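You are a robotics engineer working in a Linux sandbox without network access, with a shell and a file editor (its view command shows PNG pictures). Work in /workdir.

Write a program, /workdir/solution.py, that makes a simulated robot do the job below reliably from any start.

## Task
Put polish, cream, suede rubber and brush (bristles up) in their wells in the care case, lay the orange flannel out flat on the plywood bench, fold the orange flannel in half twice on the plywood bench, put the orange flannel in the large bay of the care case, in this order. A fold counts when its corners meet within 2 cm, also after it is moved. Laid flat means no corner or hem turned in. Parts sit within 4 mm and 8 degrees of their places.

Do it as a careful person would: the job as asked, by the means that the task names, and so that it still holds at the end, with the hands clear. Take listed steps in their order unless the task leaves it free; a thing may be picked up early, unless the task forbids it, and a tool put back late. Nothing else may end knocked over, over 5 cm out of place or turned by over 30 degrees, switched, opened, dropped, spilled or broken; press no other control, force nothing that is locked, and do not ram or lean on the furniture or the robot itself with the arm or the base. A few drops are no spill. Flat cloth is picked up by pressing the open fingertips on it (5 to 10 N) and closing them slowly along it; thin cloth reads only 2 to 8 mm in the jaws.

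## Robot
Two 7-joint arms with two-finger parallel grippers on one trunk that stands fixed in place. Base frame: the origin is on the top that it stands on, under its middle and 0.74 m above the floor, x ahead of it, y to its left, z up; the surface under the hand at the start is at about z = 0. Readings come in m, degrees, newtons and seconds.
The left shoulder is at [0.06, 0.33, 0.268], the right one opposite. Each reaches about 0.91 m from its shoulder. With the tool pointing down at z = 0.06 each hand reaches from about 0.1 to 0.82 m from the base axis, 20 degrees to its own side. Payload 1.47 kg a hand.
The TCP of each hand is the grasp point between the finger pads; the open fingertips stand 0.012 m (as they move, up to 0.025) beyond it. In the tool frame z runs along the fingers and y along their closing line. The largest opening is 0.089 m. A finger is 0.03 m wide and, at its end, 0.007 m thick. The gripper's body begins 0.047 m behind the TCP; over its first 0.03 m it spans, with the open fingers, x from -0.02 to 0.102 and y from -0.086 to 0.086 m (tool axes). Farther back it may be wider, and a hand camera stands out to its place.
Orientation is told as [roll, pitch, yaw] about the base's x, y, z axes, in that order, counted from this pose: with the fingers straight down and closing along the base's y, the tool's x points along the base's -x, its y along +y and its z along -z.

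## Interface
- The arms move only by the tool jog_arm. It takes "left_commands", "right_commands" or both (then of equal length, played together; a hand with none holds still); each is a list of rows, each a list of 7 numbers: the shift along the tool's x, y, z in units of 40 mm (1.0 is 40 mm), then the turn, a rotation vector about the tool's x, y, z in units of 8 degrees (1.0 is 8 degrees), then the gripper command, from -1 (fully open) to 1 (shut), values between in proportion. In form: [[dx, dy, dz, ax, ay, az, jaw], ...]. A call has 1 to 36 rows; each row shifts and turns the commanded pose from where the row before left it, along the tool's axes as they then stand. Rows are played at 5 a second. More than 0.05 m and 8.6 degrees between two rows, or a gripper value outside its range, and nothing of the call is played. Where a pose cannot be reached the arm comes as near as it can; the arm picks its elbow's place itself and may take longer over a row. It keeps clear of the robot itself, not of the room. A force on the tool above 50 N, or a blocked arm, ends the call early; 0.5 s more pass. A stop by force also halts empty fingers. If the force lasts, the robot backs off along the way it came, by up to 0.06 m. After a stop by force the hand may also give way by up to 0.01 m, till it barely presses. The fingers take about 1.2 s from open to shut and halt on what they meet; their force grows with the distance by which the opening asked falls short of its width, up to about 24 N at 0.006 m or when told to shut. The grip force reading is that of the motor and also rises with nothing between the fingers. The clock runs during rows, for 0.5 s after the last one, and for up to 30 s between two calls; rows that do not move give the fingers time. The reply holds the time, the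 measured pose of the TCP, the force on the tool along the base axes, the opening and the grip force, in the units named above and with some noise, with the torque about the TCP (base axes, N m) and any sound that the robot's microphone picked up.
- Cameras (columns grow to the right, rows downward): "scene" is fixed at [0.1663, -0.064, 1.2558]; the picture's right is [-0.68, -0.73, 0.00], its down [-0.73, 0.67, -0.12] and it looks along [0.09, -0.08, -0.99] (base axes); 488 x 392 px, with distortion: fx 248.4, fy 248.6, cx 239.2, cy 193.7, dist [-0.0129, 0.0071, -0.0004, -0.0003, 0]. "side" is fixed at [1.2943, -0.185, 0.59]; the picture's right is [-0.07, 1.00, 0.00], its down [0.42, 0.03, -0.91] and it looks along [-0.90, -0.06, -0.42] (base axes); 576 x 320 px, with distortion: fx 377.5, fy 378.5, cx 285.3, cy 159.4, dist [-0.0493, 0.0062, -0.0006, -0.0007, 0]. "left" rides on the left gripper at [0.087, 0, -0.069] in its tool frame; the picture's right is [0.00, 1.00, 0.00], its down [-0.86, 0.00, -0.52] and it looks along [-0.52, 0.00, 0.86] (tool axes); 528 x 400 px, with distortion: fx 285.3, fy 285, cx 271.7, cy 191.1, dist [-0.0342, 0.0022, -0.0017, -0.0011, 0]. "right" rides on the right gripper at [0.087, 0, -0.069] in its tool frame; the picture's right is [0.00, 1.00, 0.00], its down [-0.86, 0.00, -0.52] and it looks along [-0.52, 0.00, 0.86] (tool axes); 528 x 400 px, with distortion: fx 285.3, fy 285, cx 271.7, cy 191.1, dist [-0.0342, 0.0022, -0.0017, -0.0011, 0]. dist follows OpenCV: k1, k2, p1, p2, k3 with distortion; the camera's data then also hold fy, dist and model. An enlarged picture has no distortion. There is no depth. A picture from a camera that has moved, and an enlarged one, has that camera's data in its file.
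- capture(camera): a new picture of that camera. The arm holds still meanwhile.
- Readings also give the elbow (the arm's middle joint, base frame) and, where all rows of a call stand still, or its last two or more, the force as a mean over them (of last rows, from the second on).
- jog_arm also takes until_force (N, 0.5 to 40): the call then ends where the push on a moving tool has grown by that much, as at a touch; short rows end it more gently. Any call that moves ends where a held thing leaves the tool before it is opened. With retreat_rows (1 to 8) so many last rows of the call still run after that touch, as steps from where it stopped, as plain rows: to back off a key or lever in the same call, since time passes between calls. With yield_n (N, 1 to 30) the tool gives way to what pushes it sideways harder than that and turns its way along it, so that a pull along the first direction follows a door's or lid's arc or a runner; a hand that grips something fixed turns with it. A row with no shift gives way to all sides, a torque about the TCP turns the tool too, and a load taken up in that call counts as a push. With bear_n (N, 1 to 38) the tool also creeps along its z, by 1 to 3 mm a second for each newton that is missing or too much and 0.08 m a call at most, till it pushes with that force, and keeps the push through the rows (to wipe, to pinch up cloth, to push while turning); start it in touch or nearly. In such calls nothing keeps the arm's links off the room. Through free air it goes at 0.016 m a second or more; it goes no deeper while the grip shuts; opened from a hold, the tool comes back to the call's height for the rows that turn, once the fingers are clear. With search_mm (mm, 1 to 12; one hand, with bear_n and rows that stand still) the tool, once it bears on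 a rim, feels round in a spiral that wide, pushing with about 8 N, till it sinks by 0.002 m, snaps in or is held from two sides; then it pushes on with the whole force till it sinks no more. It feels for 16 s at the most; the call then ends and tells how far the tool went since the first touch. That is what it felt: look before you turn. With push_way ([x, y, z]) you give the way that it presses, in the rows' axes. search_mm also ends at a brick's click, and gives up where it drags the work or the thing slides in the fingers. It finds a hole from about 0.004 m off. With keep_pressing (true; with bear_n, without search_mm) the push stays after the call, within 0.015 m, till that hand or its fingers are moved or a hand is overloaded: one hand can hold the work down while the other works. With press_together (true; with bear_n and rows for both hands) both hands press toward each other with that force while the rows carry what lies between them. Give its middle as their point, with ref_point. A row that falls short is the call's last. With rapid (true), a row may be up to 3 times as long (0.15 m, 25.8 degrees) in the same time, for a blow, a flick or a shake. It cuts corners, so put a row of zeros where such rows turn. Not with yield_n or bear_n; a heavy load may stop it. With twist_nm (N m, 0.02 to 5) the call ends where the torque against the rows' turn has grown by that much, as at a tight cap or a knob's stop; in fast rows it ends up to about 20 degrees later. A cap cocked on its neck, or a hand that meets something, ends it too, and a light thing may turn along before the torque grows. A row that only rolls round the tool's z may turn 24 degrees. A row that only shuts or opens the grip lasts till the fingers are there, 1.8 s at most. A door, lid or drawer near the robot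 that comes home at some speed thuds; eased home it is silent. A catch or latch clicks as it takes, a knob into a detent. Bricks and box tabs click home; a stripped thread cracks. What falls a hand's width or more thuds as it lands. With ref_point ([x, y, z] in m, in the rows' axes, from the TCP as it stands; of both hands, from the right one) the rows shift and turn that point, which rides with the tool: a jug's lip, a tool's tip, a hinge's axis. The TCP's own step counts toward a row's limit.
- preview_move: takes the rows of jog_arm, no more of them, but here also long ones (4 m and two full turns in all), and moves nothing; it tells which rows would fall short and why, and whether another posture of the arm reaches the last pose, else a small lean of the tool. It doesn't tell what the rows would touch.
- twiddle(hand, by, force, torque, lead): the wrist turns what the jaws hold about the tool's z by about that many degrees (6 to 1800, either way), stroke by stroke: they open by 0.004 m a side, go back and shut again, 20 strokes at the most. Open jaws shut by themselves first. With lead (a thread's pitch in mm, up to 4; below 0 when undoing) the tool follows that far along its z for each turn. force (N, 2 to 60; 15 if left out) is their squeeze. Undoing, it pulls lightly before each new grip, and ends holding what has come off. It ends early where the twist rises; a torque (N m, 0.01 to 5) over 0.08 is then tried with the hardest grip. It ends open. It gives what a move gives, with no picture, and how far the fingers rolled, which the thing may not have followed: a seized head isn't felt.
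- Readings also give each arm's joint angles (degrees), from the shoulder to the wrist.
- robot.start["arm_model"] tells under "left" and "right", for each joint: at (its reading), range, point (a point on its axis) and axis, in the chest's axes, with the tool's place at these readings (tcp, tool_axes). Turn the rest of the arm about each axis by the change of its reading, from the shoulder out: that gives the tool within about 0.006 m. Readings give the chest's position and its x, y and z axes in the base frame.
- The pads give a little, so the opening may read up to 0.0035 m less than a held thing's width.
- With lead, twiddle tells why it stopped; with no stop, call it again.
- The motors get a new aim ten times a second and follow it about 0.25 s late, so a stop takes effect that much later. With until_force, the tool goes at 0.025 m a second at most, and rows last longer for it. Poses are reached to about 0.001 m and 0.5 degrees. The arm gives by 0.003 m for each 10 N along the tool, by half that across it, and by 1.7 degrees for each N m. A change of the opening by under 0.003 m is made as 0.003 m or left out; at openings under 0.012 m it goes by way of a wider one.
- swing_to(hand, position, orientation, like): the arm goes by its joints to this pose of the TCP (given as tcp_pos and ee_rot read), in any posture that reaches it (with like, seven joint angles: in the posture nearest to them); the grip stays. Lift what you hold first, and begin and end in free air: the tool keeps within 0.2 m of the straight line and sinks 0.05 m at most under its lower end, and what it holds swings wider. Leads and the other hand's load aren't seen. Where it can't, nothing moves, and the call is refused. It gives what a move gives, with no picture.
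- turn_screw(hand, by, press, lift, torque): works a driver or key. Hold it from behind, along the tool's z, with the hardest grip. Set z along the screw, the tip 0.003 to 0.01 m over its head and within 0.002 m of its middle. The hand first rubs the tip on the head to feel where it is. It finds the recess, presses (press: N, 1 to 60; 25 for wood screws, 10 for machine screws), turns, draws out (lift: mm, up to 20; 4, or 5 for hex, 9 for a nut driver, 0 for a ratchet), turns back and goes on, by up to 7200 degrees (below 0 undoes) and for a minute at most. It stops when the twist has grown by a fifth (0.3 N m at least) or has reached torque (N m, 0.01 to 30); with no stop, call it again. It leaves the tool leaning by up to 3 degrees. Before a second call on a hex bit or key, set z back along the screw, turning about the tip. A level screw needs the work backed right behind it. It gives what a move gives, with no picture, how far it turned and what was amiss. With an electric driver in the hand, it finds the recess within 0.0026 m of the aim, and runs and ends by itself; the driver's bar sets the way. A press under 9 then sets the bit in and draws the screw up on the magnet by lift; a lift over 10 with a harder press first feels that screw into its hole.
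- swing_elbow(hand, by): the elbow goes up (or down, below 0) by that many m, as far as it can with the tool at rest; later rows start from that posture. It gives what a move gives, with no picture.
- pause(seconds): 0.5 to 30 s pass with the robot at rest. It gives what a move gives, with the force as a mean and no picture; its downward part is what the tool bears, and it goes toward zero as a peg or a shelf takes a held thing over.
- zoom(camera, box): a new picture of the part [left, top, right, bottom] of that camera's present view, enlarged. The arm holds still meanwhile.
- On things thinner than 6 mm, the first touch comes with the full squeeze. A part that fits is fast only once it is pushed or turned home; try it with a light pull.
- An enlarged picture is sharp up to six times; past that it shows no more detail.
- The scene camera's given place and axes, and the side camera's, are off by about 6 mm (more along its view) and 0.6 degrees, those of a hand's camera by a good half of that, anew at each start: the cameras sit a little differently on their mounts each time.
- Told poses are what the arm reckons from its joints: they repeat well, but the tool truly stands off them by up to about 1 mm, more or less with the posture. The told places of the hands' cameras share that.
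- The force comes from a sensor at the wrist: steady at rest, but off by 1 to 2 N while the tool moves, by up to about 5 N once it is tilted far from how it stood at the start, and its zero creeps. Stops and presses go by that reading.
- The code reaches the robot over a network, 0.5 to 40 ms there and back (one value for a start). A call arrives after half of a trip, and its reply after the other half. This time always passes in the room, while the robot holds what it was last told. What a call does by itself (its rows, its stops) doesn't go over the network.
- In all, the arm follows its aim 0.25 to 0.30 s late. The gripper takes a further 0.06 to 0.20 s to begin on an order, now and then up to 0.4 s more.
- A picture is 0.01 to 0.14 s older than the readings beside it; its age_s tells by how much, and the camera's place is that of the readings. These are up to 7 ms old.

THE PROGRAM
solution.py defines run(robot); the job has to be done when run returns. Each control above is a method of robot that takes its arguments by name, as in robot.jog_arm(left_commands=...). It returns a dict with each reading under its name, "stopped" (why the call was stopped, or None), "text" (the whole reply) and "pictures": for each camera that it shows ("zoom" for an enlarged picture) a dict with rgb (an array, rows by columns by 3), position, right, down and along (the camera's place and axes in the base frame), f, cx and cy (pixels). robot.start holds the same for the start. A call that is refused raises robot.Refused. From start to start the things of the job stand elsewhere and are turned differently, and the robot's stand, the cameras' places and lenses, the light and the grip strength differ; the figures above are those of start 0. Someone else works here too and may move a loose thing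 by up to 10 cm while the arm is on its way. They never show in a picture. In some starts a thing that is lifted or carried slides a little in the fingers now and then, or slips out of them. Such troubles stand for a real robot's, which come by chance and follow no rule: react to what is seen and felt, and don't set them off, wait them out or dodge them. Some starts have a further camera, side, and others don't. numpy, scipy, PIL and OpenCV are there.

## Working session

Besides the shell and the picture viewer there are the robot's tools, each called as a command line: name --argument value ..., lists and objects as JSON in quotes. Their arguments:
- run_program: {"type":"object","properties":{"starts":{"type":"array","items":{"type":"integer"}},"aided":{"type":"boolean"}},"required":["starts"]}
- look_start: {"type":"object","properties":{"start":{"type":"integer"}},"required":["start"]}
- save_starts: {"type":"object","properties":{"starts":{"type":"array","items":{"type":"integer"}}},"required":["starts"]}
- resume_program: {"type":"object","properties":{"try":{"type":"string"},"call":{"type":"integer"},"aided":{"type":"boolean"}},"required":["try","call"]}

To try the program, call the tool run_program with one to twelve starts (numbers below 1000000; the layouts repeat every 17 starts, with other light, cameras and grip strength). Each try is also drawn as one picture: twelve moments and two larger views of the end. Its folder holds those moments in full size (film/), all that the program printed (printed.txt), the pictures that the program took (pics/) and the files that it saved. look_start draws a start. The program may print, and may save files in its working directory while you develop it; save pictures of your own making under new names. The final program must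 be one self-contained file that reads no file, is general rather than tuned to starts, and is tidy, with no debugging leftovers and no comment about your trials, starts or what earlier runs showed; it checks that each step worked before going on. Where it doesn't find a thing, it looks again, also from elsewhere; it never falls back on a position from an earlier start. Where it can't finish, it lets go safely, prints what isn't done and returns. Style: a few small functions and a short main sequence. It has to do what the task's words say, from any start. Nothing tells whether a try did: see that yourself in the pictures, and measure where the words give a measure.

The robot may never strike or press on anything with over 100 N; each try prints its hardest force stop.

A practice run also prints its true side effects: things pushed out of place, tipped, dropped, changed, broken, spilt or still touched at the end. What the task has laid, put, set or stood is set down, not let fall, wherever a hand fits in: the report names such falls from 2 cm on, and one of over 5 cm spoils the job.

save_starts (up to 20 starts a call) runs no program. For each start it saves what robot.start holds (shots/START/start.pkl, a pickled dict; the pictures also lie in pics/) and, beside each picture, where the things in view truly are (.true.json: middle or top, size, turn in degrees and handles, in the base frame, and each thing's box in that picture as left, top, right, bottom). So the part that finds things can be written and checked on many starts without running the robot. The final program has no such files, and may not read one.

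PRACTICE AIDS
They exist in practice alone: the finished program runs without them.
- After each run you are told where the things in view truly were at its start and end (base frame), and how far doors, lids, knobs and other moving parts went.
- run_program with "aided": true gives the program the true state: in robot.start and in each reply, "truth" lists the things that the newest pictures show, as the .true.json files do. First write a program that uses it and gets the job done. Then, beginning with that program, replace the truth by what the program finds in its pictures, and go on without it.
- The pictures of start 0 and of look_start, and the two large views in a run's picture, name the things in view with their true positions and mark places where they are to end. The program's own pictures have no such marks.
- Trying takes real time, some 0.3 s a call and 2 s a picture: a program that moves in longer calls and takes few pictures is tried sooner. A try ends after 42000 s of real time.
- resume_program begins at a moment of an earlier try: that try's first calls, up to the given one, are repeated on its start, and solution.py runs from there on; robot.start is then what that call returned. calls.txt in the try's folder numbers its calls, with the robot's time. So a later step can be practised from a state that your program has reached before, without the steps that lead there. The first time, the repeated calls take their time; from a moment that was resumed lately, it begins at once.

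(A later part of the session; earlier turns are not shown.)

```bash
cd /workdir; cat src/p5.py
```

```text
# ---------------------------------------------------------------- seeing the flannel and the bench

FLANNEL = 0.295  # its side
PITCH = 0.001  # of its maps
OUT = 45  # the way out over the bench's cut corner
Site = namedtuple("Site", "case edge place")  # the case, the cut corner's middle, the flat flannel's middle
Tip = namedtuple("Tip", "at into doubt", defaults=[0])  # the doubt is small for the cloth's own corners
Flannel = namedtuple("Flannel", "middle yaw size dent outline tips")  # the box round it, and how well it fills it


def orange_in(picture, middle, half, case):
    """A map round `middle`: the flannel's mask (None if it is not there), and each pixel's place and steepness."""
    plan, places = from_above(picture, middle, half, PITCH)
    rg, gb, _ = colours(plan, 0.8)
    by_case = (np.abs((places - in_case(case, [0, -0.1], 0)) @ turn(case[2] * UP))[..., :2] < [0.125, 0.195]).all(2)
    patches = blobs(smoothed((rg > 0.31) & (~by_case | (gb > 0.45)), 3, 5), 900)
    mask = max(patches, key=lambda patch: (gb[patch] > 0.5).sum(), default=None)
    if mask is None or (gb[mask] > 0.5).sum() < 500:
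        return None, places, None
    return ndimage.binary_fill_holes(mask), places, np.clip(np.percentile(gb[mask], 85) - gb, 0, 1)


def outline_of(mask, places):
    """Points a millimetre apart round a mask, anticlockwise."""
    points = ndimage.gaussian_filter1d(places[border(mask)], 1.0, axis=0, mode="wrap")
    points = points[::int(np.sign(np.cross(points, np.roll(points, -1, 0))[:, 2].sum())) or 1]
    points = np.r_[points, points[:1]]
    along = np.r_[0, np.cumsum(norm(np.diff(points, axis=0)))]
    return np.stack([np.interp(np.arange(0, along[-1], 0.001), along, axis) for axis in points.T], 1)


def straight(points):
    """The direction of a row of points, and how far they stray from it."""
    offsets = points - points.mean(0)
    way = np.linalg.svd(offsets, full_matrices=False)[2][0]
    return way * np.sign(way @ offsets[-1]), norm(np.cross(offsets, way)).max()


def tips_of(outline, places, steepness):
    """The outline's corners. The cloth's own are square, with straight hems, and lie level; they come first."""
    before, after = unit(outline - np.roll(outline, 14, 0)), unit(np.roll(outline, -14, 0) - outline)
    bend = np.degrees(np.arctan2(np.cross(before, after)[:, 2], (before * after).sum(1)))
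    tips = []
    for i in np.flatnonzero((bend == ndimage.maximum_filter1d(bend, 29, mode="wrap")) & (bend > 45)):
        ways, strays = zip(*(straight(outline[(i + way * np.arange(4, 30)) % len(outline)]) for way in (1, -1)))
        distance = norm(places - outline[i])
        slopes = [steepness[distance <= max(reach, distance.min())].mean() / 0.1 for reach in (0.02, 0.05)]
        angle = abs(wrap(bearing(ways[0]) - bearing(ways[1])))
        doubt = norm([(angle - 90) / 15, max(strays) / 0.0015, *slopes]) ** 2
        tips.append(Tip(outline[i] * [1, 1, 0], bearing(sum(ways)), doubt))
    return sorted(tips, key=lambda tip: tip.doubt)


def flannel_in(picture, middle, half, case):
    """The flannel as this picture shows it round `middle`, or None."""
    mask, places, steepness = orange_in(picture, middle, half, case)
    if mask is None:
        return None
    outline, inner = outline_of(mask, places), ndimage.binary_erosion(mask, iterations=2)
    box = (x, y), size, yaw = cv2.minAreaRect(outline[:, :2].astype("f4") * 1000)
    corners = cv2.boxPoints(box) / 1000
    rim = np.linspace(corners, np.roll(corners, 1, 0), 20).reshape(-1, 1, 2)
    return Flannel(np.array([x / 1000, y / 1000, 0]), yaw + 90 * (size[0] < size[1]), np.sort(size)[::-1] / 1000,
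                   norm(rim - outline[:, :2]).min(1).max(), outline, tips_of(outline, places[inner], steepness[inner]))


def find_flannel(arms, case, guess):
    """Looks down on the flannel, first where it should be and then all over the bench."""
    for spot in [guess, *SEARCH_SPOTS[::-1], guess]:
        for _ in range(4):
            picture = next(views(arms, spot, 0.48, 0.24, slants=(0,)), None) or next(views(arms, spot, 0.4), None)
            flannel = picture and flannel_in(picture, spot + 0.002 * UP, 0.3, case)
            if not flannel:
                break
            if norm(flannel.middle - spot) < 0.04:
                return flannel
            spot = flannel.middle
    raise Unfinished("the flannel was not found")


def has_shape(flannel, folds):
    """Whether the flannel lies as it should after so many folds, with no corner or hem turned in."""
    least, most, dent = [([289, 288], [312, 308], 16), ([289, 142], [313, 156], 14), ([143, 143], [164, 160], 12)][folds]
    size, corners = flannel.size * 1000, sum(tip.doubt < 8 for tip in flannel.tips)
    return (size > least).all() and (size < most).all() and flannel.dent * 1000 < dent and (folds or corners >= 4)


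def corner_of(flannel, way):
    """The flannel's outermost point on this bearing."""
    return flannel.outline[np.argmax(flannel.outline @ heading(way))] * [1, 1, 0]


def lower_corner(picture, hand, guess, case):
    """The far corner of the half that lies on the bench, on this hand's side; None if it does not lie open."""
    flannel = flannel_in(picture, guess + 0.002 * UP, 0.1, case)
    return min((tip.at for tip in (flannel.tips if flannel else []) if norm(tip.at - guess) < 0.07 and tip.doubt < 10
                and abs(wrap(tip.into + 135 * SIDE[hand])) < 35), key=lambda at: norm(at - guess), default=None)


def cut_corner_in(picture, middle):
    """The middle of the bench's cut far left corner, or None if the picture does not show it."""
    plan, places = from_above(picture, middle, 0.22, PITCH)
    rg, gb, _ = colours(plan)
    wood = blobs(smoothed(rg + gb > 0.25, 5, 21), 20000)
    if not wood:
        return None
    rim = outline_of(wood[0], places)
    front, cut, left = ((rim @ heading(way)) for way in (0, OUT, 90))
    x, out, y = (np.median(far[far > far.max() - 0.006]) for far in (front, cut, left))
    length = np.sqrt(2) * (x + y) - 2 * out
    on_cut = np.count_nonzero(np.abs(cut - out) < 0.003) * 0.001
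    if length < 0.1 or on_cut < 0.7 * length or max(x - middle[0], y - middle[1]) > 0.2:
        return None
    return np.array([x, y, 0]) - (length / 2 - 0.002) * heading(OUT)


def find_site(arms, case):
    """Measures the bench's cut corner, where the flannel can be gripped by its faces, and the free place beside it."""
    for aside in ([0, 0.4], [0, 0.48], [-0.06, 0.34], [0.05, 0.44], [0, 0.56], [0, 0.3]):
        spot = np.r_[case[:2] + aside, 0]
        for picture in itertools.islice(views(arms, spot, 0.4, hands=["left"], slants=(0,)), 2):
            edge = cut_corner_in(picture, spot)
            if edge is not None:
                place = edge - [0.105, 0.21, 0]
                return Site(case, edge, np.maximum(place, [0, case[1] + 0.24, 0]))
    raise Unfinished("the bench's corner was not found")
```

```bash
cd /workdir; cat src/p6.py
```

```text
# ---------------------------------------------------------------- holding the flannel

EMPTY, ONE_LAYER, ANY = 0.0014, 0.0039, 0.02  # the most that the jaws read with nothing, one layer's pleat or more
PINCH, FLAP, MARGIN = 0.034, 0.03, 0.017  # a pinch's opening, and how far it lies from the hem and from the side
HANGING = FLANNEL - FLAP - 0.013  # the length below a pinched hem


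def touching(point, yaw, jaw=0, lean=0, toward=0):
    """The pose with the lowest edge of the fingertips at a point."""
    p = pose(point, yaw, jaw, lean, toward)
    tool = axes(p)
    return shifted(p, tool[:, 0] * np.clip(0.06 * tool[2, 0], -0.011, 0.011) - tool[:, 2] * tip_length(jaw))


def with_finger_still(p, jaw, way):
    """The jaws open to this width by moving only the finger that lies toward `way`."""
    line = axes(p)[:, 1]
    return with_jaw(shifted(p, line * np.sign(line @ way) * (jaw - p[6]) / 2), jaw)


def raised(p, by):
    return shifted(p, by * UP)


def held_at(hand, point, yaw):
    """The shut fingertips at a point, leaning as far as the arm needs to reach it."""
    out, high = (point - [0.06, 0.33 * SIDE[hand], 0]) * [1, 1, 0], min(1, point[2] / 0.25)
    beyond = norm(out) - np.clip(norm(out), 0.25 + 0.14 * high, 0.66 - 0.16 * high)
    return touching(point, yaw, 0, np.clip(190 * beyond, -40, 40), bearing(out))


def pinches(hand, point, line, jaw=PINCH):
    """Yields (cost, pose) of the ways to stand both fingertips on a point, to shut along this bearing."""
    for yaw, lean in itertools.product(wrist_yaws(hand, line + 90), (0, 12, -12, 24, -24)):
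        p = touching(point, yaw, jaw, lean, yaw)
        if room({hand: p}) > 0:
            yield 0.0006 * abs(lean), p


def go(arms, way, **options):
    """A move that has to go through with the flannel still in the jaws that held it."""
    if not arms.move(way, **options) or any(arms.width(hand) < EMPTY for hand in arms.holding):
        raise Mishap


def begin(arms, options):
    """Takes the hands to the start of the roomiest of their (cost, way) options. Returns those ways, or None."""
    plans = [dict(zip(options, choice)) for choice in itertools.product(*options.values())]
    plans = [(sum(cost for cost, _ in plan.values()), {hand: way for hand, (_, way) in plan.items()}) for plan in plans]
    plans = [(min(0.02, way_room(ways, 2)) - cost, ways) for cost, ways in plans]
    for merit, ways in sorted(plans, key=lambda plan: -plan[0])[:5]:
        starts = {hand: way[0] for hand, way in ways.items() if hand not in arms.holding}
        if merit > -0.015 and arms.travel(starts) and arms.can_go({hand: way[1:] for hand, way in ways.items()}):
            return ways
    return None


def press(arms, poses, force):
    """Brings the fingertips down till they stand on the cloth."""
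    arms.move({hand: raised(p, 0.016) for hand, p in poses.items()}, step=0.012, until_force=6)
    for _ in range(4):
        before = dict(arms.at)
        arms.move({hand: arms.at[hand] for hand in poses}, rest=3, bear_n=force)
        if all(before[hand][2] - arms.at[hand][2] < 0.004 for hand in poses):
            break


def pinch(arms, poses, thickest):
    """Presses the open fingertips on the cloth, shuts them slowly along it and lifts the pleat."""
    arms.holding |= set(poses)
    left = dict(poses)
    for along in (0.005, -0.006, None):
        press(arms, left, 6)
        jaws = [PINCH, *np.linspace(PINCH, 0.009, 5), 0, 0, 0]
        arms.move({hand: [with_jaw(arms.at[hand], jaw) for jaw in jaws] for hand in left}, bear_n=7)
        left = {hand: p for hand, p in poses.items() if not EMPTY < arms.width(hand) < ONE_LAYER}
        if not (left and along):
            break
        arms.move({hand: [with_jaw(arms.at[hand], jaw) for jaw in jaws[::-1]] for hand in left}, bear_n=5)
        left = {hand: shifted(p, along * axes(p)[:, 1]) for hand, p in left.items()}
        arms.move({hand: [raised(arms.at[hand], 0.02), raised(p, 0.02)] for hand, p in left.items()}, step=0.01)
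    if not all(EMPTY < arms.width(hand) < thickest for hand in poses):
        raise Mishap
    go(arms, {hand: raised(arms.at[hand], 0.035) for hand in poses}, step=0.01, rest=2)


def unpinch(arms, way, pull=0):
    """Stands the pinching fingers down and opens them toward `way`, which draws the pleats out flat."""
    hands = {hand: with_jaw(arms.at[hand], 0) for hand in arms.holding}
    arms.holding.clear()
    arms.move(hands, rest=2, bear_n=5)
    jaws = [0, *np.linspace(0.009, PINCH + 0.006, 7), PINCH + 0.006]
    arms.move({hand: [with_finger_still(arms.at[hand], jaw, way) for jaw in jaws] for hand in hands}, bear_n=5)
    if pull:
        arms.move({hand: shifted(arms.at[hand], pull * way) for hand in hands}, step=0.005, bear_n=4)
    arms.move({hand: raised(arms.at[hand], 0.05) for hand in hands}, step=0.015)


def let_go(arms):
    """Lowers whatever the hands hold till they touch down, and opens them there."""
    hands = sorted(arms.holding)
    arms.holding.clear()
    if hands:
        arms.move({hand: raised(arms.at[hand], 0.03 - arms.at[hand][2]) for hand in hands}, step=0.005, until_force=5)
        arms.move({hand: [with_jaw(arms.at[hand], jaw) for jaw in (0.01, 0.02, 0.03, 0.04)] for hand in hands}, rest=2)
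        arms.move({hand: raised(arms.at[hand], 0.05) for hand in hands}, step=0.015)


def hem_way(middle, span, yaws, steps, spin=0):
    """The ways of hands that carry a hem of this span through (ahead, height) steps from a point."""
    return {hand: [held_at(hand, middle + turn(spin * UP) @ [x, SIDE[hand] * span / 2, z], yaw + spin) for x, z in steps]
            for hand, yaw in yaws.items()}


def stretch(arms, span):
    """Draws the hands apart till the hem between them is taut. Returns their distance."""
    slack = arms.force("right")[1] - arms.force("left")[1]
    while span < 0.285 and arms.force("right")[1] - arms.force("left")[1] < slack + 3:
        go(arms, {hand: shifted(arms.at[hand], [0, 0.003 * SIDE[hand], 0]) for hand in SIDE}, rest=2)
        span += 0.006
    return span - 0.005


def hang_up(arms, tips, ahead, middle, steps, thickest):
    """Pinches two corners and holds their hem taut at the first step. Returns span and yaws, or None if out of reach."""
    options = {}
    for hand, tip in tips.items():
        side, hem = tip.into - 45 * ahead * SIDE[hand], tip.into + 45 * ahead * SIDE[hand]
        grips = pinches(hand, tip.at + MARGIN * heading(hem) + FLAP * heading(side), side)
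        options[hand] = [(cost, [raised(p, 0.08 * (hand not in arms.holding)), p, raised(p, 0.05),
                                 *hem_way(middle, 0.24, {hand: p[3] + wrap(90 + 90 * ahead - side)}, steps)[hand]])
                         for cost, p in ([(0, arms.at[hand])] if hand in arms.holding else grips)]
    ways = begin(arms, options)
    if ways is None:
        return None
    pinch(arms, {hand: way[1] for hand, way in ways.items() if hand not in arms.holding}, thickest)
    yaws = {hand: way[-1][3] for hand, way in ways.items()}
    span = min(0.22, norm((arms.at["left"] - arms.at["right"])[:2]) - 0.01)
    go(arms, hem_way(middle, span, yaws, steps[:1]), step=0.025, rest=3)
    return stretch(arms, span), yaws


# ---------------------------------------------------------------- laying the flannel flat

TRAIL = [(-0.30, 0.39), (-0.36, 0.375), (-0.30, 0.335), (-0.2, 0.24), (-0.09, 0.09), (-0.04, 0.03), (0, 0.012)]
SPREAD = [(-0.10, 0.325), (-0.15, 0.285), (-0.155, 0.25), (-0.10, 0.215), (-0.03, 0.16), (0.05, 0.07),
          (0.085, 0.032), (0.092, 0.018), (0.088, 0.005)]


def share_a_hem(a, b, slack=30):
    """Whether two tips lie as the two ends of one hem would."""
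    apart = a.at - b.at
    turns = np.array([wrap(a.into - bearing(-apart)), wrap(b.into - bearing(apart))])
    return 0.21 < norm(apart) < 0.305 and turns.prod() < 0 and (np.abs(np.abs(turns) - 45) < slack).all()


def spread(arms, site, left, right):
    """Lifts the flannel by two corners and lays it down by drawing it over the bench. False if out of reach."""
    ahead = 1 if abs(wrap(right.into + 90 - bearing(left.at - right.at))) > 90 else -1
    steps = [(ahead * x, z) for x, z in SPREAD]
    hung = hang_up(arms, {"left": left, "right": right}, ahead, site.place, steps, ANY)
    if hung:
        go(arms, hem_way(site.place, *hung, steps[1:]), step=0.018)
        unpinch(arms, np.array([ahead, 0, 0]), 0.02)
    return bool(hung)


def trail_way(end, yaw):
    return [held_at("left", end + [0, y, z], yaw) for y, z in TRAIL]


def trail(arms, end, tips):
    """Lifts the flannel by the first tip in the left hand's reach and draws it out toward `end`. Holds on."""
    for tip in tips:
        ways = begin(arms, {"left": [
            (cost + 0.00002 * abs(yaw - 180), [raised(p, 0.08), p, raised(p, 0.05), *trail_way(end, yaw)])
            for cost, p in pinches("left", tip.at + 0.027 * heading(tip.into), tip.into)
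            for yaw in wrist_yaws("left", p[3] + 270 - tip.into, 360)]})
        if ways:
            pinch(arms, {"left": ways["left"][1]}, ANY)
            go(arms, {"left": ways["left"][3]}, step=0.025, rest=3)
            return go(arms, {"left": ways["left"][4:]}, step=0.02)
    raise Mishap


def second_grips(arms, site, held):
    """Where to take the trailing flannel next: the neighbours of the held corner if they show, else its widest points."""
    middle = held.at - [0, 0.19, 0]
    picture = next(views(arms, middle, 0.4, 0.2, slants=(0, -15, 15, -28, 28)), None)
    flannel = picture and flannel_in(picture, middle + 0.002 * UP, 0.25, site.case)
    if not flannel:
        raise Mishap
    rim = flannel.outline[np.abs(norm(flannel.outline - held.at) - 0.24) < 0.04] * [1, 1, 0]
    widest = [(rim[np.argmax(side * rim[:, 0])], side) for side in (1, -1) if len(rim)]
    return [tip for tip in flannel.tips if tip.doubt < 12 and 0.19 < norm(tip.at - held.at) < 0.305
            and 15 < abs(wrap(tip.into - bearing(held.at - tip.at))) < 80] + [
        Tip(at, bearing(held.at - at) + 45 * side) for at, side in widest]


def flatten(arms, site, flannel, shake):
    """One try at laying the flannel flat: by two corners in view, or by one and the next that then shows."""
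    end = np.array([0.38, site.place[1] + 0.19, 0])
    if shake:
        aside = (flannel.size[0] - flannel.size[1]) / 2 * heading(flannel.yaw % 180)
        trail(arms, end, [Tip(flannel.middle + aside, flannel.yaw + way) for way in (90, 0)])
        return unpinch(arms, heading(90))
    pairs = [sorted(pair, key=lambda tip: -tip.at[1]) for pair in itertools.combinations(flannel.tips, 2)
             if max(tip.doubt for tip in pair) < 8 and share_a_hem(*pair)]
    pairs = sorted(pairs, key=lambda pair: pair[0].doubt + pair[1].doubt)
    if not any(spread(arms, site, left, right) for left, right in pairs if left.at[1] - right.at[1] > 0.12):
        trail(arms, end, sorted(flannel.tips, key=lambda tip: tip.doubt + 20 * tip.at[1]))
        held = Tip(end + [0, 0.027, 0], 270)
        if not any(spread(arms, site, held, tip) for tip in second_grips(arms, site, held)):
            unpinch(arms, heading(90))


# ---------------------------------------------------------------- folding the flannel

REACH = 0.042  # from the pinch to the hem, once the pleat is drawn out
TOP = FLANNEL / 2 - REACH
LAY = [(0.04, HANGING + 0.055), (0.06, HANGING + 0.02), (0.02, HANGING - 0.012), (-0.03, HANGING - 0.035),
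       (-0.065, HANGING - 0.055), (-0.11, HANGING - 0.095)]
RETURN = [(-TOP - 0.004, TOP + 0.002), (-0.7 * TOP, 0.91 * TOP), (-0.3 * TOP, 0.64 * TOP),
          (0.002, 0.036), (0.007, 0.018), (0, 0.005)]


def lower_hem(arms, site, middle):
    """The middle and the slant of the hem that lies on the bench, or None unless both its corners lie open."""
    left, right = (lower_corner(arms.picture(hand), hand, middle + [0, SIDE[hand] * FLANNEL / 2, 0], site.case)
                   for hand in SIDE)
    if left is None or right is None or abs(norm(left - right) - FLANNEL + 0.003) > 0.014:
        return None
    return (left + right) / 2, bearing(left - right) - 90


def fold_once(arms, site, flannel):
    """Lifts the far hem, lays the lower half on the bench and brings the hem back over it on to the other hem."""
    yaw, far = wrap(flannel.yaw, 90), site.place + [0.06, 0, 0]
    tips = {hand: Tip(corner_of(flannel, yaw + 45 * side), yaw + 45 * side + 180) for hand, side in SIDE.items()}
    hung = hang_up(arms, tips, 1, far, LAY, ONE_LAYER)
    for _ in range(4 if hung else 0):
        go(arms, hem_way(far, *hung, LAY[1:]), step=0.015, rest=2)
        hem = far, 0
        for steps in (RETURN[:3], RETURN[3:]):
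            if hem := hem and lower_hem(arms, site, hem[0]):
                go(arms, hem_way(hem[0] - REACH * heading(hem[1]), *hung, steps, hem[1]), step=0.01, rest=2)
        if hem:
            return unpinch(arms, heading(hem[1]))
        go(arms, hem_way(far, *hung, [(-0.05, 0.2), LAY[0]]), step=0.02, rest=4)
    if hung:
        go(arms, hem_way(site.place, *hung, SPREAD[1:]), step=0.018)
        unpinch(arms, heading(0), 0.02)


def slide(arms, flannel, goal, spin):
    """Presses the open fingertips lightly on the folded flannel and slides it to a place, turning it."""
    ways = begin(arms, {"left": [
        (cost + 0.00002 * abs(p[3] - 180), [raised(p, 0.08), p, touching(goal, p[3] + spin, p[6])])
        for line in (0, 90) for cost, p in pinches("left", flannel.middle, flannel.yaw + line, 0.07) if not cost]})
    if ways is None:
        raise Mishap
    _, start, end = ways["left"]
    press(arms, {"left": start}, 4)
    arms.move({"left": np.r_[end[:2], arms.at["left"][2], end[3:]]}, step=0.008, rest=2, bear_n=4)
    go(arms, {"left": raised(arms.at["left"], 0.04)}, step=0.015)


def slide_to_edge(arms, site, flannel, folds, side):
    """Slides the flannel till the side that faces this way juts over the cut corner. Returns that side and its length."""
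    for _ in range(5):
        if not has_shape(flannel, folds):
            break
        side += wrap(flannel.yaw - side, 90)
        along = np.percentile((flannel.outline - flannel.middle) @ heading(side), [8, 92])
        goal = site.edge + (OVERHANG - along[1]) * heading(OUT)
        off = (flannel.middle - goal) @ turn(OUT * UP)
        if (np.abs(off[:2]) < [0.003, 0.008]).all() and abs(wrap(OUT - side)) < 2.5:
            return [flannel.middle + end * heading(side) for end in along]
        slide(arms, flannel, goal, wrap(OUT - side))
        flannel, side = find_flannel(arms, site.case, goal), OUT
    raise Mishap


OVERHANG, CLEAR = 0.024, 0.004  # of the cloth's hem and of the lower fingertip, beyond the bench's edge


def grip_faces(arms, site, hem, least):
    """Brings one finger up from below the jutting hem and shuts the other on it. Returns the fingertips' place."""
    out = heading(OUT)
    tip = hem - ((hem - site.edge) @ out - CLEAR) * out
    way = [with_finger_still(touching(tip + beyond * out + z * UP, OUT + 90, 0, 50, OUT + 180), jaw, UP)
           for beyond, z, jaw in ((0.035, 0.1, 0.06), (0.035, -0.032, 0.06), (0, -0.032, 0.06), (0, -0.012, 0.045),
                                  (0, 0.002, 0.03), (0, 0.005, 0.009), (0, 0.005, 0))]
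    if not (arms.travel({"left": way[0]}) and arms.can_go({"left": way[1:]})):
        raise Mishap
    go(arms, {"left": way[1]}, step=0.02)
    go(arms, {"left": way[2]}, step=0.012, rest=2)
    go(arms, {"left": way[3:]}, step=0.006, rest=5)
    if arms.width("left") < least:
        arms.move({"left": way[-2::-1]}, step=0.012)
        raise Mishap
    arms.holding.add("left")
    return tip


def slip_off(arms, way, along):
    """Lifts the upper finger off the cloth and draws the lower one out from under it."""
    arms.holding.clear()
    arms.move({"left": [with_finger_still(way, jaw, UP) for jaw in (0.01, 0.02, 0.03)]}, rest=2)
    arms.move({"left": [shifted(arms.at["left"], along + 0.004 * UP),
                        shifted(arms.at["left"], 1.3 * along + 0.055 * UP)]}, step=0.008)


def fold_again(arms, site, flannel):
    """Grips one end of the strip at the bench's cut corner and turns it over on to the other end."""
    far, hem = slide_to_edge(arms, site, flannel, 1, OUT + wrap(flannel.yaw - OUT, 180))
    tip = grip_faces(arms, site, hem, 0.0019)
    end = far + hem - tip
    way = [touching(tip + part * (end - tip) + z * UP, OUT + 90, 0, lean, OUT + 180) for part, z, lean in (
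        (0.03, 0.025, 45), (0.2, 0.075, 25), (0.5, 0.115, 0), (0.75, 0.075, -25), (0.93, 0.03, -38), (1, 0.012, -40))]
    go(arms, {"left": way}, step=0.012, rest=2)
    slip_off(arms, way[-1], -0.03 * heading(OUT))


def put_in_bay(arms, site, flannel):
    """Grips the four hems at the bench's cut corner, carries the flannel over and lays it in the large bay."""
    far, hem = slide_to_edge(arms, site, flannel, 2, OUT + 180)
    tip = grip_faces(arms, site, hem, 0.004)
    body, yaw = norm(far - tip), site.case[2]
    end = in_case(site.case, np.add(BAY, [0, body - norm(hem - far) / 2]), CASE_FLOOR)
    way = [touching(tip - back * heading(OUT) + z * UP, OUT + 90, 0, lean, OUT + 180)
           for back, z, lean in ((0.005, 0.03, 45), (0.04, 0.1, 25), (0.08, 0.19, 10))]
    way += [touching(end + y * heading(yaw + 90) + z * UP, yaw + 180, 0, lean, yaw - 90) for y, z, lean in (
        (0.05, body + 0.07, 25), (0.01 - body, body + 0.05, 35), (-0.005 - body, body + 0.015, 35),
        (0.025 - body, body - 0.015, 35), (-0.03, 0.04, 25), (0, 0.012, 20))]
    go(arms, {"left": way[:3]}, step=0.012)
    go(arms, {"left": way[3:6]}, step=0.015, rest=4)
    go(arms, {"left": way[6:]}, step=0.01, rest=2)
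    slip_off(arms, way[-1], 0.02 * heading(yaw + 90))


def lies_in_bay(flannel, case):
    local = (flannel.outline - in_case(case, BAY, 0)) @ turn(case[2] * UP)
    return np.abs(local[:, :2]).max() < 0.105


def pack_flannel(arms, case):
    """Lays the flannel flat, folds it twice and puts it in the bay, looking at it after each step."""
    site, folds, tries = find_site(arms, case), None, 0
    guess = site.place
    for _ in range(40):
        flannel = find_flannel(arms, site.case, guess)
        if folds == 2 and lies_in_bay(flannel, site.case):
            return
        was_folded = bool(folds)
        folds = next((n for n in ([0] if folds is None else [folds, min(folds + 1, 2)]) if has_shape(flannel, n)), None)
        tries = tries + 1 if folds is None else 0
        try:
            if folds is None:
                guess = site.place
                flatten(arms, site, flannel, was_folded or tries % 5 == 0)
            else:
                guess = [site.place, site.edge - 0.19 * heading(OUT), in_case(site.case, BAY, 0)][folds]
                [fold_once, fold_again, put_in_bay][folds](arms, site, flannel)
        except Mishap:
            let_go(arms)
    raise Unfinished("the flannel does not lie folded in the large bay")


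# ---------------------------------------------------------------- the job

def run(robot):
    arms = Arms(robot)
    try:
        pack_flannel(arms, pack_parts(arms))
    except (Unfinished, robot.Refused) as reason:
        let_go(arms)
        print("Not finished:", reason)
    arms.travel({})
```

```bash
cd /workdir; cat dev/mk.sh dev/dbg.py dev/d2.py dev/r1.py dev/cl.sh dev/cs.sh dev/off.py dev/ed.py
```

```text
#!/bin/bash
cd /workdir; cat src/p*.py dev/dbg.py "$@" > solution.py; python -c "import ast;ast.parse(open('solution.py').read())"
import builtins, pickle
np.set_printoptions(precision=4, suppress=True, linewidth=200)
_log=open('log.txt','w')
def log(*a): builtins.print(*a,file=_log,flush=True)
TRUTH={}
class Spy:
    def __init__(s,r):
        s.r=r; s.start=r.start; s.Refused=r.Refused; s.clock=0; TRUTH.update({t['name']:t for t in r.start.get('truth',[])})
    def __getattr__(s,n):
        def f(**kw):
            o=getattr(s.r,n)(**kw); TRUTH.update({t['name']:t for t in o.get('truth',[])}); s.clock=o.get('clock',s.clock)
            if o.get('stopped') and 'until_force' not in kw and 'search_mm' not in kw: log('  STOP t',s.clock,o['stopped'][:100],n,{k:v for k,v in kw.items() if 'commands' not in k},[o[h+'_joint angles'] for h in SIDE])
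            if n=='swing_to' and np.abs(np.array(o[kw['hand']+'_joint angles'])-kw['like']).max()>15: log('  POSTURE',kw['hand'],np.round(kw['position'],2),np.round(kw['like']),o[kw['hand']+'_joint angles'])
            return o
        return f
_move=Arms.move
def _m(s,way,*a,**kw):
    ok=_move(s,way,*a,**kw)
    for h,w in way.items():
        e=s.at[h]-np.atleast_2d(w)[-1]
        if ok and 'bear_n' not in kw and (norm(e[:3])>0.007 or norm(e[3:6])>2.5): log('  SHORT t',s.last['clock'],h,np.atleast_2d(w)[-1],e,s.last[h+'_joint angles'],s.last[h+'_ft_force'],s.last['text'][:200].split('clock')[0])
    return ok
Arms.move=_m
def traced(name,fmt):
    f=globals()[name]
    def g(*a,**k):
        r=f(*a,**k)
        try: log(name,'t=%.0f'%(ARMS[0].last['clock']),fmt(r,*a))
        except Exception as e: log(name,'fmt error',repr(e))
        return r
    globals()[name]=g
ARMS=[]
_init=Arms.__init__
def _i(s,r): _init(s,Spy(r)); ARMS.append(s)
Arms.__init__=_i
TN={'polish':'red polish tin','cream':'blue cream jar','rubber':'grey suede rubber','brush':'shoe brush'}
_on=outline_near
NF=[0]
def outline_near(name,picture,place,within):
    r=_on(name,picture,place,within)
    if r is None: NF[0]+=1; log('  no outline',name,NF[0]); pickle.dump((name,picture,place),open('fail%d.pkl'%NF[0],'wb'))
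    return r
_tr=Arms.travel
def _t(s,goals,*a):
    r=_tr(s,goals,*a)
    if not r: log('  no travel t',s.last['clock'],{h:p[:6].round(2).tolist() for h,p in goals.items()})
    return r
Arms.travel=_t
def terr(n,m):
    t=TRUTH.get(TN[n]); return ((m-t['centre'])*1e3).round(1).tolist()+[t['tilt']] if t else None
_feel=Arms.feel
def _f(s,h,*a): z=s.at[h].copy(); _feel(s,h,*a); log('  feel',((s.at[h]-z)[:3]*1e3).round(1),s.last['text'][:160].split('clock')[0].strip())
Arms.feel=_f
traced('measure_part',lambda r,a,n,p,c:(n,r and (r[0].round(3).tolist(),round(tilt(r[1][:,2])),terr(n,r[0]))))
traced('approach',lambda r,a,n,pl:'%s %s %s of %d'%(r[0],r[1][:6].round(2).tolist(),r[2][3:6].round(0),len(pl)))
traced('still_there',lambda r,p,n,pt:bool(r))
traced('case_still_at',lambda r,p,c:(r,r or pickle.dump((p,c),open('case%.0f.pkl'%ARMS[0].last['clock'],'wb'))))
traced('pick',lambda r,a,h,g,w:(r,a.width(h)))
_bo=back_off
def back_off(arms,hand,jaw): log('  release at',arms.at[hand][:3],arms.force(hand),arms.width(hand)); _bo(arms,hand,jaw)
import traceback
FILM=[]
def tr(): return TRUTH.get('orange flannel')
def corners(): return np.array(tr()['own_corners']) if tr() else np.zeros((4,3))
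def keep(im,tag):
    im=im.copy(); cv2.putText(im,tag,(3,im.shape[0]-8),0,0.7*im.shape[0]/330,(255,255,255),2); cv2.imwrite('f%02d.jpg'%len(FILM),im[...,::-1]); FILM.append(tag)
def truth_text():
    if not tr(): return ''
    C=corners(); o=tr()['lies_open']; g=sorted(round(1000*norm(C[i]-C[j])) for i,j in itertools.combinations(range(4),2))
    if 0.4<o<0.6 and g[1]<70:
        P=sorted(itertools.combinations(range(4),2),key=lambda p:norm(C[p[0]]-C[p[1]]))[:2]; P.sort(key=lambda p:-C[p[0]][1])
        return 'open %.2f top-low %s'%(o,[(np.sign(C[j][2]-C[i][2]+1e-6)*(C[j]-C[i])*1000).round().astype(int).tolist() for i,j in P])
    return 'open %.2f g %s z %s'%(o,g[-1] if g[-1]<70 else g[:2],(C[:,2]*1000).round().astype(int).tolist())
LASTF=[None]
_fi=flannel_in
def flannel_in(picture,middle,half,case):
    r=_fi(picture,middle,half,case); LASTF[0]=(picture,middle,r); return r
def show(tag):
    picture,middle,r=LASTF[0]
    if r is None: keep(picture['rgb'],tag+' none'); return
    half=max(0.12,r.size[0]*0.68); plan,pl=from_above(picture,r.middle+0.002*UP,half,half/165); im=plan['rgb'].copy(); px=lambda q:tuple(((q-pl[0,0])[:2]/(half/165)).round().astype(int).tolist())
    if tr():
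        for i,k in enumerate(on_plane(picture,project(picture,corners()),0.002)): cv2.circle(im,px(k),3,(0,255,255),1)
    for t in r.tips[:6]: cv2.putText(im,'%.0f'%t.doubt,px(t.at-0.012*heading(t.into)),0,0.5,(255,255,255),1)
    n=len(FILM); keep(im,'%d %s %.2f'%(n,tag,tr()['lies_open'] if tr() else 0)); pickle.dump((picture,tr(),middle),open('top_%02d%s.pkl'%(n,tag),'wb'))
    log('#%d %s t%.0f'%(n,tag,ARMS[0].robot.clock),(r.size*1000).round().astype(int).tolist(),'dent %.0f'%(r.dent*1000),[k for k in range(3) if has_shape(r,k)],truth_text())
_ff=find_flannel
def find_flannel(*a):
    r=_ff(*a); show('f')
    if len(FILM)>LIMIT: raise Unfinished('practice limit')
    return r
LIMIT=24
_sc=second_grips
def second_grips(*a): r=_sc(*a); show('k'); log('   seconds',[round(t.doubt) for t in r]); return r
def mishap_logged(name):
    f=globals()[name]
    def g(*a):
        log(name,a[3] if len(a)>3 else '')
        try: return f(*a)
        except Mishap as e:
            tb=traceback.extract_tb(e.__traceback__); log('  MISHAP t%.0f'%ARMS[0].robot.clock,'>'.join('%s:%d'%(t.name,t.lineno) for t in tb[1:] if t.name!='g'),[a[0].width(h) for h in SIDE]); raise
    globals()[name]=g
for _n in ('flatten','fold_once','fold_again','put_in_bay'): mishap_logged(_n)
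_pi=pinch
NP=[0]
_pr=press
def press(arms,poses,f):
    if f==6 and NP[0]: log('   again',{h[0]:arms.width(h) for h in poses},W0)
    NP[0]+=1; _pr(arms,poses,f)
W0={}
_mv2=Arms.move
def _m2(s,way,*a,**k):
    r=_mv2(s,way,*a,**k)
    if k.get('bear_n')==7: W0.update({h[0]:s.width(h) for h in way})
    return r
Arms.move=_m2
def pinch(arms,poses,*a): NP[0]=0; _pi(arms,poses,*a); log('   pinched',{h[0]:arms.width(h) for h in poses})
_st=stretch
def stretch(arms,s): r=_st(arms,s); log('   span %.3f'%r); return r
_be=begin
def begin(arms,o):
    r=_be(arms,o)
    if r is None: log('   no plan',{h:len(x) for h,x in o.items()})
    return r
_lc=lower_corner; NL=[0]
def lower_corner(picture,hand,guess,case):
    r=_lc(picture,hand,guess,case); C=corners(); c=C[np.argmin(norm(C-guess))]; NL[0]+=1; pickle.dump((picture,hand,guess,case,c),open('low%02d.pkl'%NL[0],'wb'))
    log('   low',hand[0],c.round(3).tolist(),None if r is None else ((r-c)[:2]*1000).round().tolist()); return r
_fs=find_site
def find_site(arms,case):
    r=_fs(arms,case); c=np.array(TRUTH['wooden care case']['centre']) if 'wooden care case' in TRUTH else np.r_[case[:2]-[0,0.1],0]
    log('site',case.round(3),'edge err out/along',((r.edge-c-[0.1005,0.5675,0])@turn(45*UP)*1000)[:2].round(1),'cast',arms.cast,'mount',arms.mount); return r
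_gf=grip_faces
def grip_faces(arms,*a): r=_gf(arms,*a); log('   faces',arms.width('left'),arms.force('left')); return r
_run=run
def run(robot):
    _run(robot); log('END t%.0f'%ARMS[0].robot.clock,truth_text())
def pack_parts(arms):
    case=find_case(arms,np.array(TRUTH['wooden care case']['centre'])*[1,1,0]+[0,0.1,0] if 'wooden care case' in TRUTH else None); return case
#!/bin/bash
# cl.sh RUN [grep -v pattern]: the cloth part of the logs
cd /workdir; for d in runs/$1_start*; do echo "== ${d##*_}"; (grep -q '^site' $d/log.txt && sed -n '/^site/,$p' $d/log.txt || tail -5 $d/log.txt) | sed 's/np.float64//g; s/array//g; s/<genexpr>:[0-9]*>//; s/ cast .*//; s/, /,/g' | grep -v -E "${2:-^zzz}" | cut -c1-150; done
#!/bin/bash
# cs.sh RUN cols width : logs and montage of a cloth run
cd /workdir; for d in runs/$1_start*; do echo "== ${d##*_}"; sed 's/np.float64//g; s/np.int64//g' $d/log.txt | grep -v -E "${4:-^zzz}" | cut -c1-200; done
python - <<PY
import sys,glob,cv2; sys.path.insert(0,'dev')
from view import grid
F=sorted(glob.glob('runs/$1_start*/f[0-9]*.jpg')); grid([cv2.imread(f)[...,::-1] for f in F],$2,$3,int($3*0.62),labels=[f.split('_')[1][5:] for f in F])
PY
import os,sys,pickle,glob,json,time
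sys.path.insert(0,'/workdir/dev')
from view import grid
for _f in sorted(glob.glob('/workdir/src/p*.py')): exec(open(_f).read())
np.set_printoptions(precision=3, suppress=True, linewidth=200)
def loadpic(f):
    j=json.load(open(f[:-4]+'.json')); p={k:(np.array(v) if isinstance(v,list) else v) for k,v in j.items()}; p['rgb']=cv2.imread(f)[...,::-1].copy(); p['cast']=np.zeros(3); return p
def sub(f,a,b):
    f='/workdir/'+f; s=open(f).read(); assert s.count(a)==1,(f,a,s.count(a)); open(f,'w').write(s.replace(a,b))
def between(f,a,b,new):
    f='/workdir/'+f; s=open(f).read(); i=s.index(a); j=s.index(b,i+1) if b else len(s); open(f,'w').write(s[:i]+new+s[j:])
```

```bash
cd /workdir; dev/mk.sh dev/d2.py; wc solution.py
```

```text
 1541  9832 76948 solution.py
```

run_program --starts '[0,1,4]' --aided true

```text
start 0: the program ran to its end; ended at 1651 s after 936 calls; force stops 0; side effects: none; picture: runs/043_start0/film.png
truly, at the start (base frame, m): red polish tin middle [0.272, -0.315, 0.025], turned 90.0 degrees; blue cream jar middle [0.285, 0.074, 0.02], turned -176.0 degrees; shoe brush middle [0.247, -0.17, 0.028], turned 169.0 degrees; grey suede rubber middle [0.292, -0.058, 0.024], turned -130.0 degrees; orange flannel middle [0.347, 0.228, 0.019], its own corners [[0.432, 0.246, 0.001], [0.34, 0.307, 0.001], [0.243, 0.209, 0.011], [0.421, 0.149, 0.005]], 28% lying open; plywood bench top [0.202, -0.21, 0.0], turned 90.0 degrees; large bay of the care case top [0.442, -0.233, 0.017], turned 90.0 degrees; wooden care case middle [0.442, -0.16, 0.027], turned 90.0 degrees; care kit board middle [0.387, -0.16, 0.006], turned 90.0 degrees
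truly, at the end (base frame, m): red polish tin middle [0.504, -0.096, 0.03], turned 89.0 degrees; blue cream jar middle [0.503, -0.028, 0.038], turned 149.0 degrees; shoe brush middle [0.434, -0.063, 0.033], turned 90.0 degrees; grey suede rubber middle [0.372, -0.062, 0.029], turned -90.0 degrees; orange flannel middle [0.421, 0.205, 0.003], its own corners [[0.31, 0.046, 0.016], [0.569, 0.094, 0.02], [0.551, 0.365, 0.002], [0.265, 0.328, 0.007]], 95% lying open; plywood bench top [0.202, -0.21, 0.0], turned 90.0 degrees; large bay of the care case top [0.442, -0.235, 0.017], turned 90.0 degrees; near waist margin middle [0.22, 0.726, 0.186], turned to 75.9 degrees (shut 0.0, open 80.0); far heel margin middle [0.158, 0.673, 0.186], turned to 74.5 degrees (shut 0.0, open 80.0); near ball margin middle [0.226, 0.779, 0.187], turned to 77.9 degrees (shut 0.0, open 80.0); far ball margin middle [0.15, 0.779, 0.186], turned to 76.6 degrees (shut 0.0, open 80.0)
truly, parts that move: near waist margin turns from 0 (shut) to 80 (open) degrees: 75.9 at the start, 75.9 to 75.9 on the way, 75.9 at the end; far heel margin turns from 0 (shut) to 80 (open) degrees: 74.5 at the start, 74.5 to 74.5 on the way, 74.5 at the end; near ball margin turns from 0 (shut) to 80 (open) degrees: 77.9 at the start, 77.9 to 77.9 on the way, 77.9 at the end; far waist margin turns from 0 (shut) to 80 (open) degrees: 74.1 at the start, 74.1 to 74.1 on the way, 74.1 at the end; far ball margin turns from 0 (shut) to 80 (open) degrees: 76.6 at the start, 76.6 to 76.6 on the way, 76.6 at the end
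Not finished: practice limit

start 1: the program ran to its end; ended at 1802 s after 1053 calls; force stops 0; side effects: none; picture: runs/043_start1/film.png
truly, at the start (base frame, m): red polish tin middle [0.222, -0.365, 0.025], turned 90.0 degrees; blue cream jar middle [0.134, -0.107, 0.021], turned 119.0 degrees; shoe brush middle [0.153, -0.213, 0.026], turned 161.0 degrees; grey suede rubber middle [0.153, 0.005, 0.012], turned 36.0 degrees; orange flannel middle [0.257, 0.154, 0.018], its own corners [[0.348, 0.184, 0.013], [0.241, 0.222, 0.001], [0.165, 0.089, 0.001], [0.339, 0.09, 0.002]], 26% lying open; plywood bench top [0.152, -0.26, 0.0], turned 90.0 degrees; large bay of the care case top [0.392, -0.282, 0.017], turned 90.0 degrees; wooden care case middle [0.392, -0.21, 0.027], turned 90.0 degrees; care kit board middle [0.337, -0.21, 0.006], turned 90.0 degrees
truly, at the end (base frame, m): red polish tin middle [0.452, -0.142, 0.03], turned 43.0 degrees; blue cream jar middle [0.451, -0.076, 0.038], turned 117.0 degrees; shoe brush middle [0.385, -0.109, 0.033], turned -90.0 degrees; grey suede rubber middle [0.321, -0.11, 0.029], turned 90.0 degrees; orange flannel middle [0.354, 0.162, 0.006], its own corners [[0.232, 0.013, 0.005], [0.219, 0.261, 0.003], [0.455, 0.157, 0.012], [0.501, 0.08, 0.001]], 71% lying open; plywood bench top [0.152, -0.26, 0.0], turned 90.0 degrees; large bay of the care case top [0.392, -0.283, 0.017], turned 90.0 degrees; near heel margin middle [0.166, 0.623, 0.186], turned to 77.1 degrees (shut 0.0, open 80.0); near waist margin middle [0.17, 0.676, 0.186], turned to 75.9 degrees (shut 0.0, open 80.0); far heel margin middle [0.108, 0.623, 0.186], turned to 74.5 degrees (shut 0.0, open 80.0); near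 ball margin middle [0.176, 0.729, 0.187], turned to 77.9 degrees (shut 0.0, open 80.0); far waist margin middle [0.104, 0.676, 0.186], turned to 74.1 degrees (shut 0.0, open 80.0); far ball margin middle [0.1, 0.729, 0.186], turned to 76.6 degrees (shut 0.0, open 80.0)
truly, parts that move: near heel margin turns from 0 (shut) to 80 (open) degrees: 77.1 at the start, 77.1 to 77.1 on the way, 77.1 at the end; near waist margin turns from 0 (shut) to 80 (open) degrees: 75.9 at the start, 75.9 to 75.9 on the way, 75.9 at the end; far heel margin turns from 0 (shut) to 80 (open) degrees: 74.5 at the start, 74.5 to 74.5 on the way, 74.5 at the end; near ball margin turns from 0 (shut) to 80 (open) degrees: 77.9 at the start, 77.9 to 77.9 on the way, 77.9 at the end; far waist margin turns from 0 (shut) to 80 (open) degrees: 74.1 at the start, 74.1 to 74.1 on the way, 74.1 at the end; far ball margin turns from 0 (shut) to 80 (open) degrees: 76.6 at the start, 76.6 to 76.6 on the way, 76.6 at the end
Not finished: practice limit

start 4: the program ran to its end; ended at 1495 s after 887 calls; force stops 0; side effects: none; picture: runs/043_start4/film.png
truly, at the start (base frame, m): red polish tin middle [0.222, -0.315, 0.025], turned 90.0 degrees; blue cream jar middle [0.148, 0.053, 0.021], turned -117.0 degrees; shoe brush middle [0.222, -0.195, 0.028], turned 90.0 degrees; grey suede rubber middle [0.155, -0.044, 0.021], turned 163.0 degrees; orange flannel middle [0.32, 0.152, 0.016], its own corners [[0.392, 0.196, 0.001], [0.285, 0.228, 0.002], [0.223, 0.127, 0.023], [0.443, 0.113, 0.003]], 33% lying open; plywood bench top [0.152, -0.21, 0.0], turned 90.0 degrees; large bay of the care case top [0.392, -0.232, 0.017], turned 90.0 degrees; wooden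 care case middle [0.392, -0.16, 0.027], turned 90.0 degrees; care kit board middle [0.337, -0.16, 0.006], turned 90.0 degrees
truly, at the end (base frame, m): red polish tin middle [0.453, -0.091, 0.03], turned 111.0 degrees; blue cream jar middle [0.451, -0.025, 0.038], turned -119.0 degrees; shoe brush middle [0.385, -0.061, 0.033], turned 90.0 degrees; grey suede rubber middle [0.322, -0.06, 0.029], turned -90.0 degrees; orange flannel middle [0.453, 0.172, 0.005], its own corners [[0.478, 0.376, 0.008], [0.289, 0.158, 0.001], [0.475, 0.021, 0.013], [0.397, 0.151, 0.001]], 60% lying open; plywood bench top [0.152, -0.21, 0.0], turned 90.0 degrees; large bay of the care case top [0.392, -0.233, 0.017], turned 90.0 degrees; near heel margin middle [0.166, 0.673, 0.186], turned to 77.1 degrees (shut 0.0, open 80.0); near waist margin middle [0.17, 0.726, 0.186], turned to 75.9 degrees (shut 0.0, open 80.0); far heel margin middle [0.108, 0.673, 0.186], turned to 74.5 degrees (shut 0.0, open 80.0); near ball margin middle [0.176, 0.779, 0.187], turned to 77.9 degrees (shut 0.0, open 80.0); far waist margin middle [0.104, 0.726, 0.186], turned to 74.1 degrees (shut 0.0, open 80.0); far ball margin middle [0.1, 0.779, 0.186], turned to 76.6 degrees (shut 0.0, open 80.0)
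truly, parts that move: near heel margin turns from 0 (shut) to 80 (open) degrees: 77.1 at the start, 77.1 to 77.1 on the way, 77.1 at the end; near waist margin turns from 0 (shut) to 80 (open) degrees: 75.9 at the start, 75.9 to 75.9 on the way, 75.9 at the end; far heel margin turns from 0 (shut) to 80 (open) degrees: 74.5 at the start, 74.5 to 74.5 on the way, 74.5 at the end; near ball margin turns from 0 (shut) to 80 (open) degrees: 77.9 at the start, 77.9 to 77.9 on the way, 77.9 at the end; far waist margin turns from 0 (shut) to 80 (open) degrees: 74.1 at the start, 74.1 to 74.1 on the way, 74.1 at the end; far ball margin turns from 0 (shut) to 80 (open) degrees: 76.6 at the start, 76.6 to 76.6 on the way, 76.6 at the end
Not finished: practice limit
```

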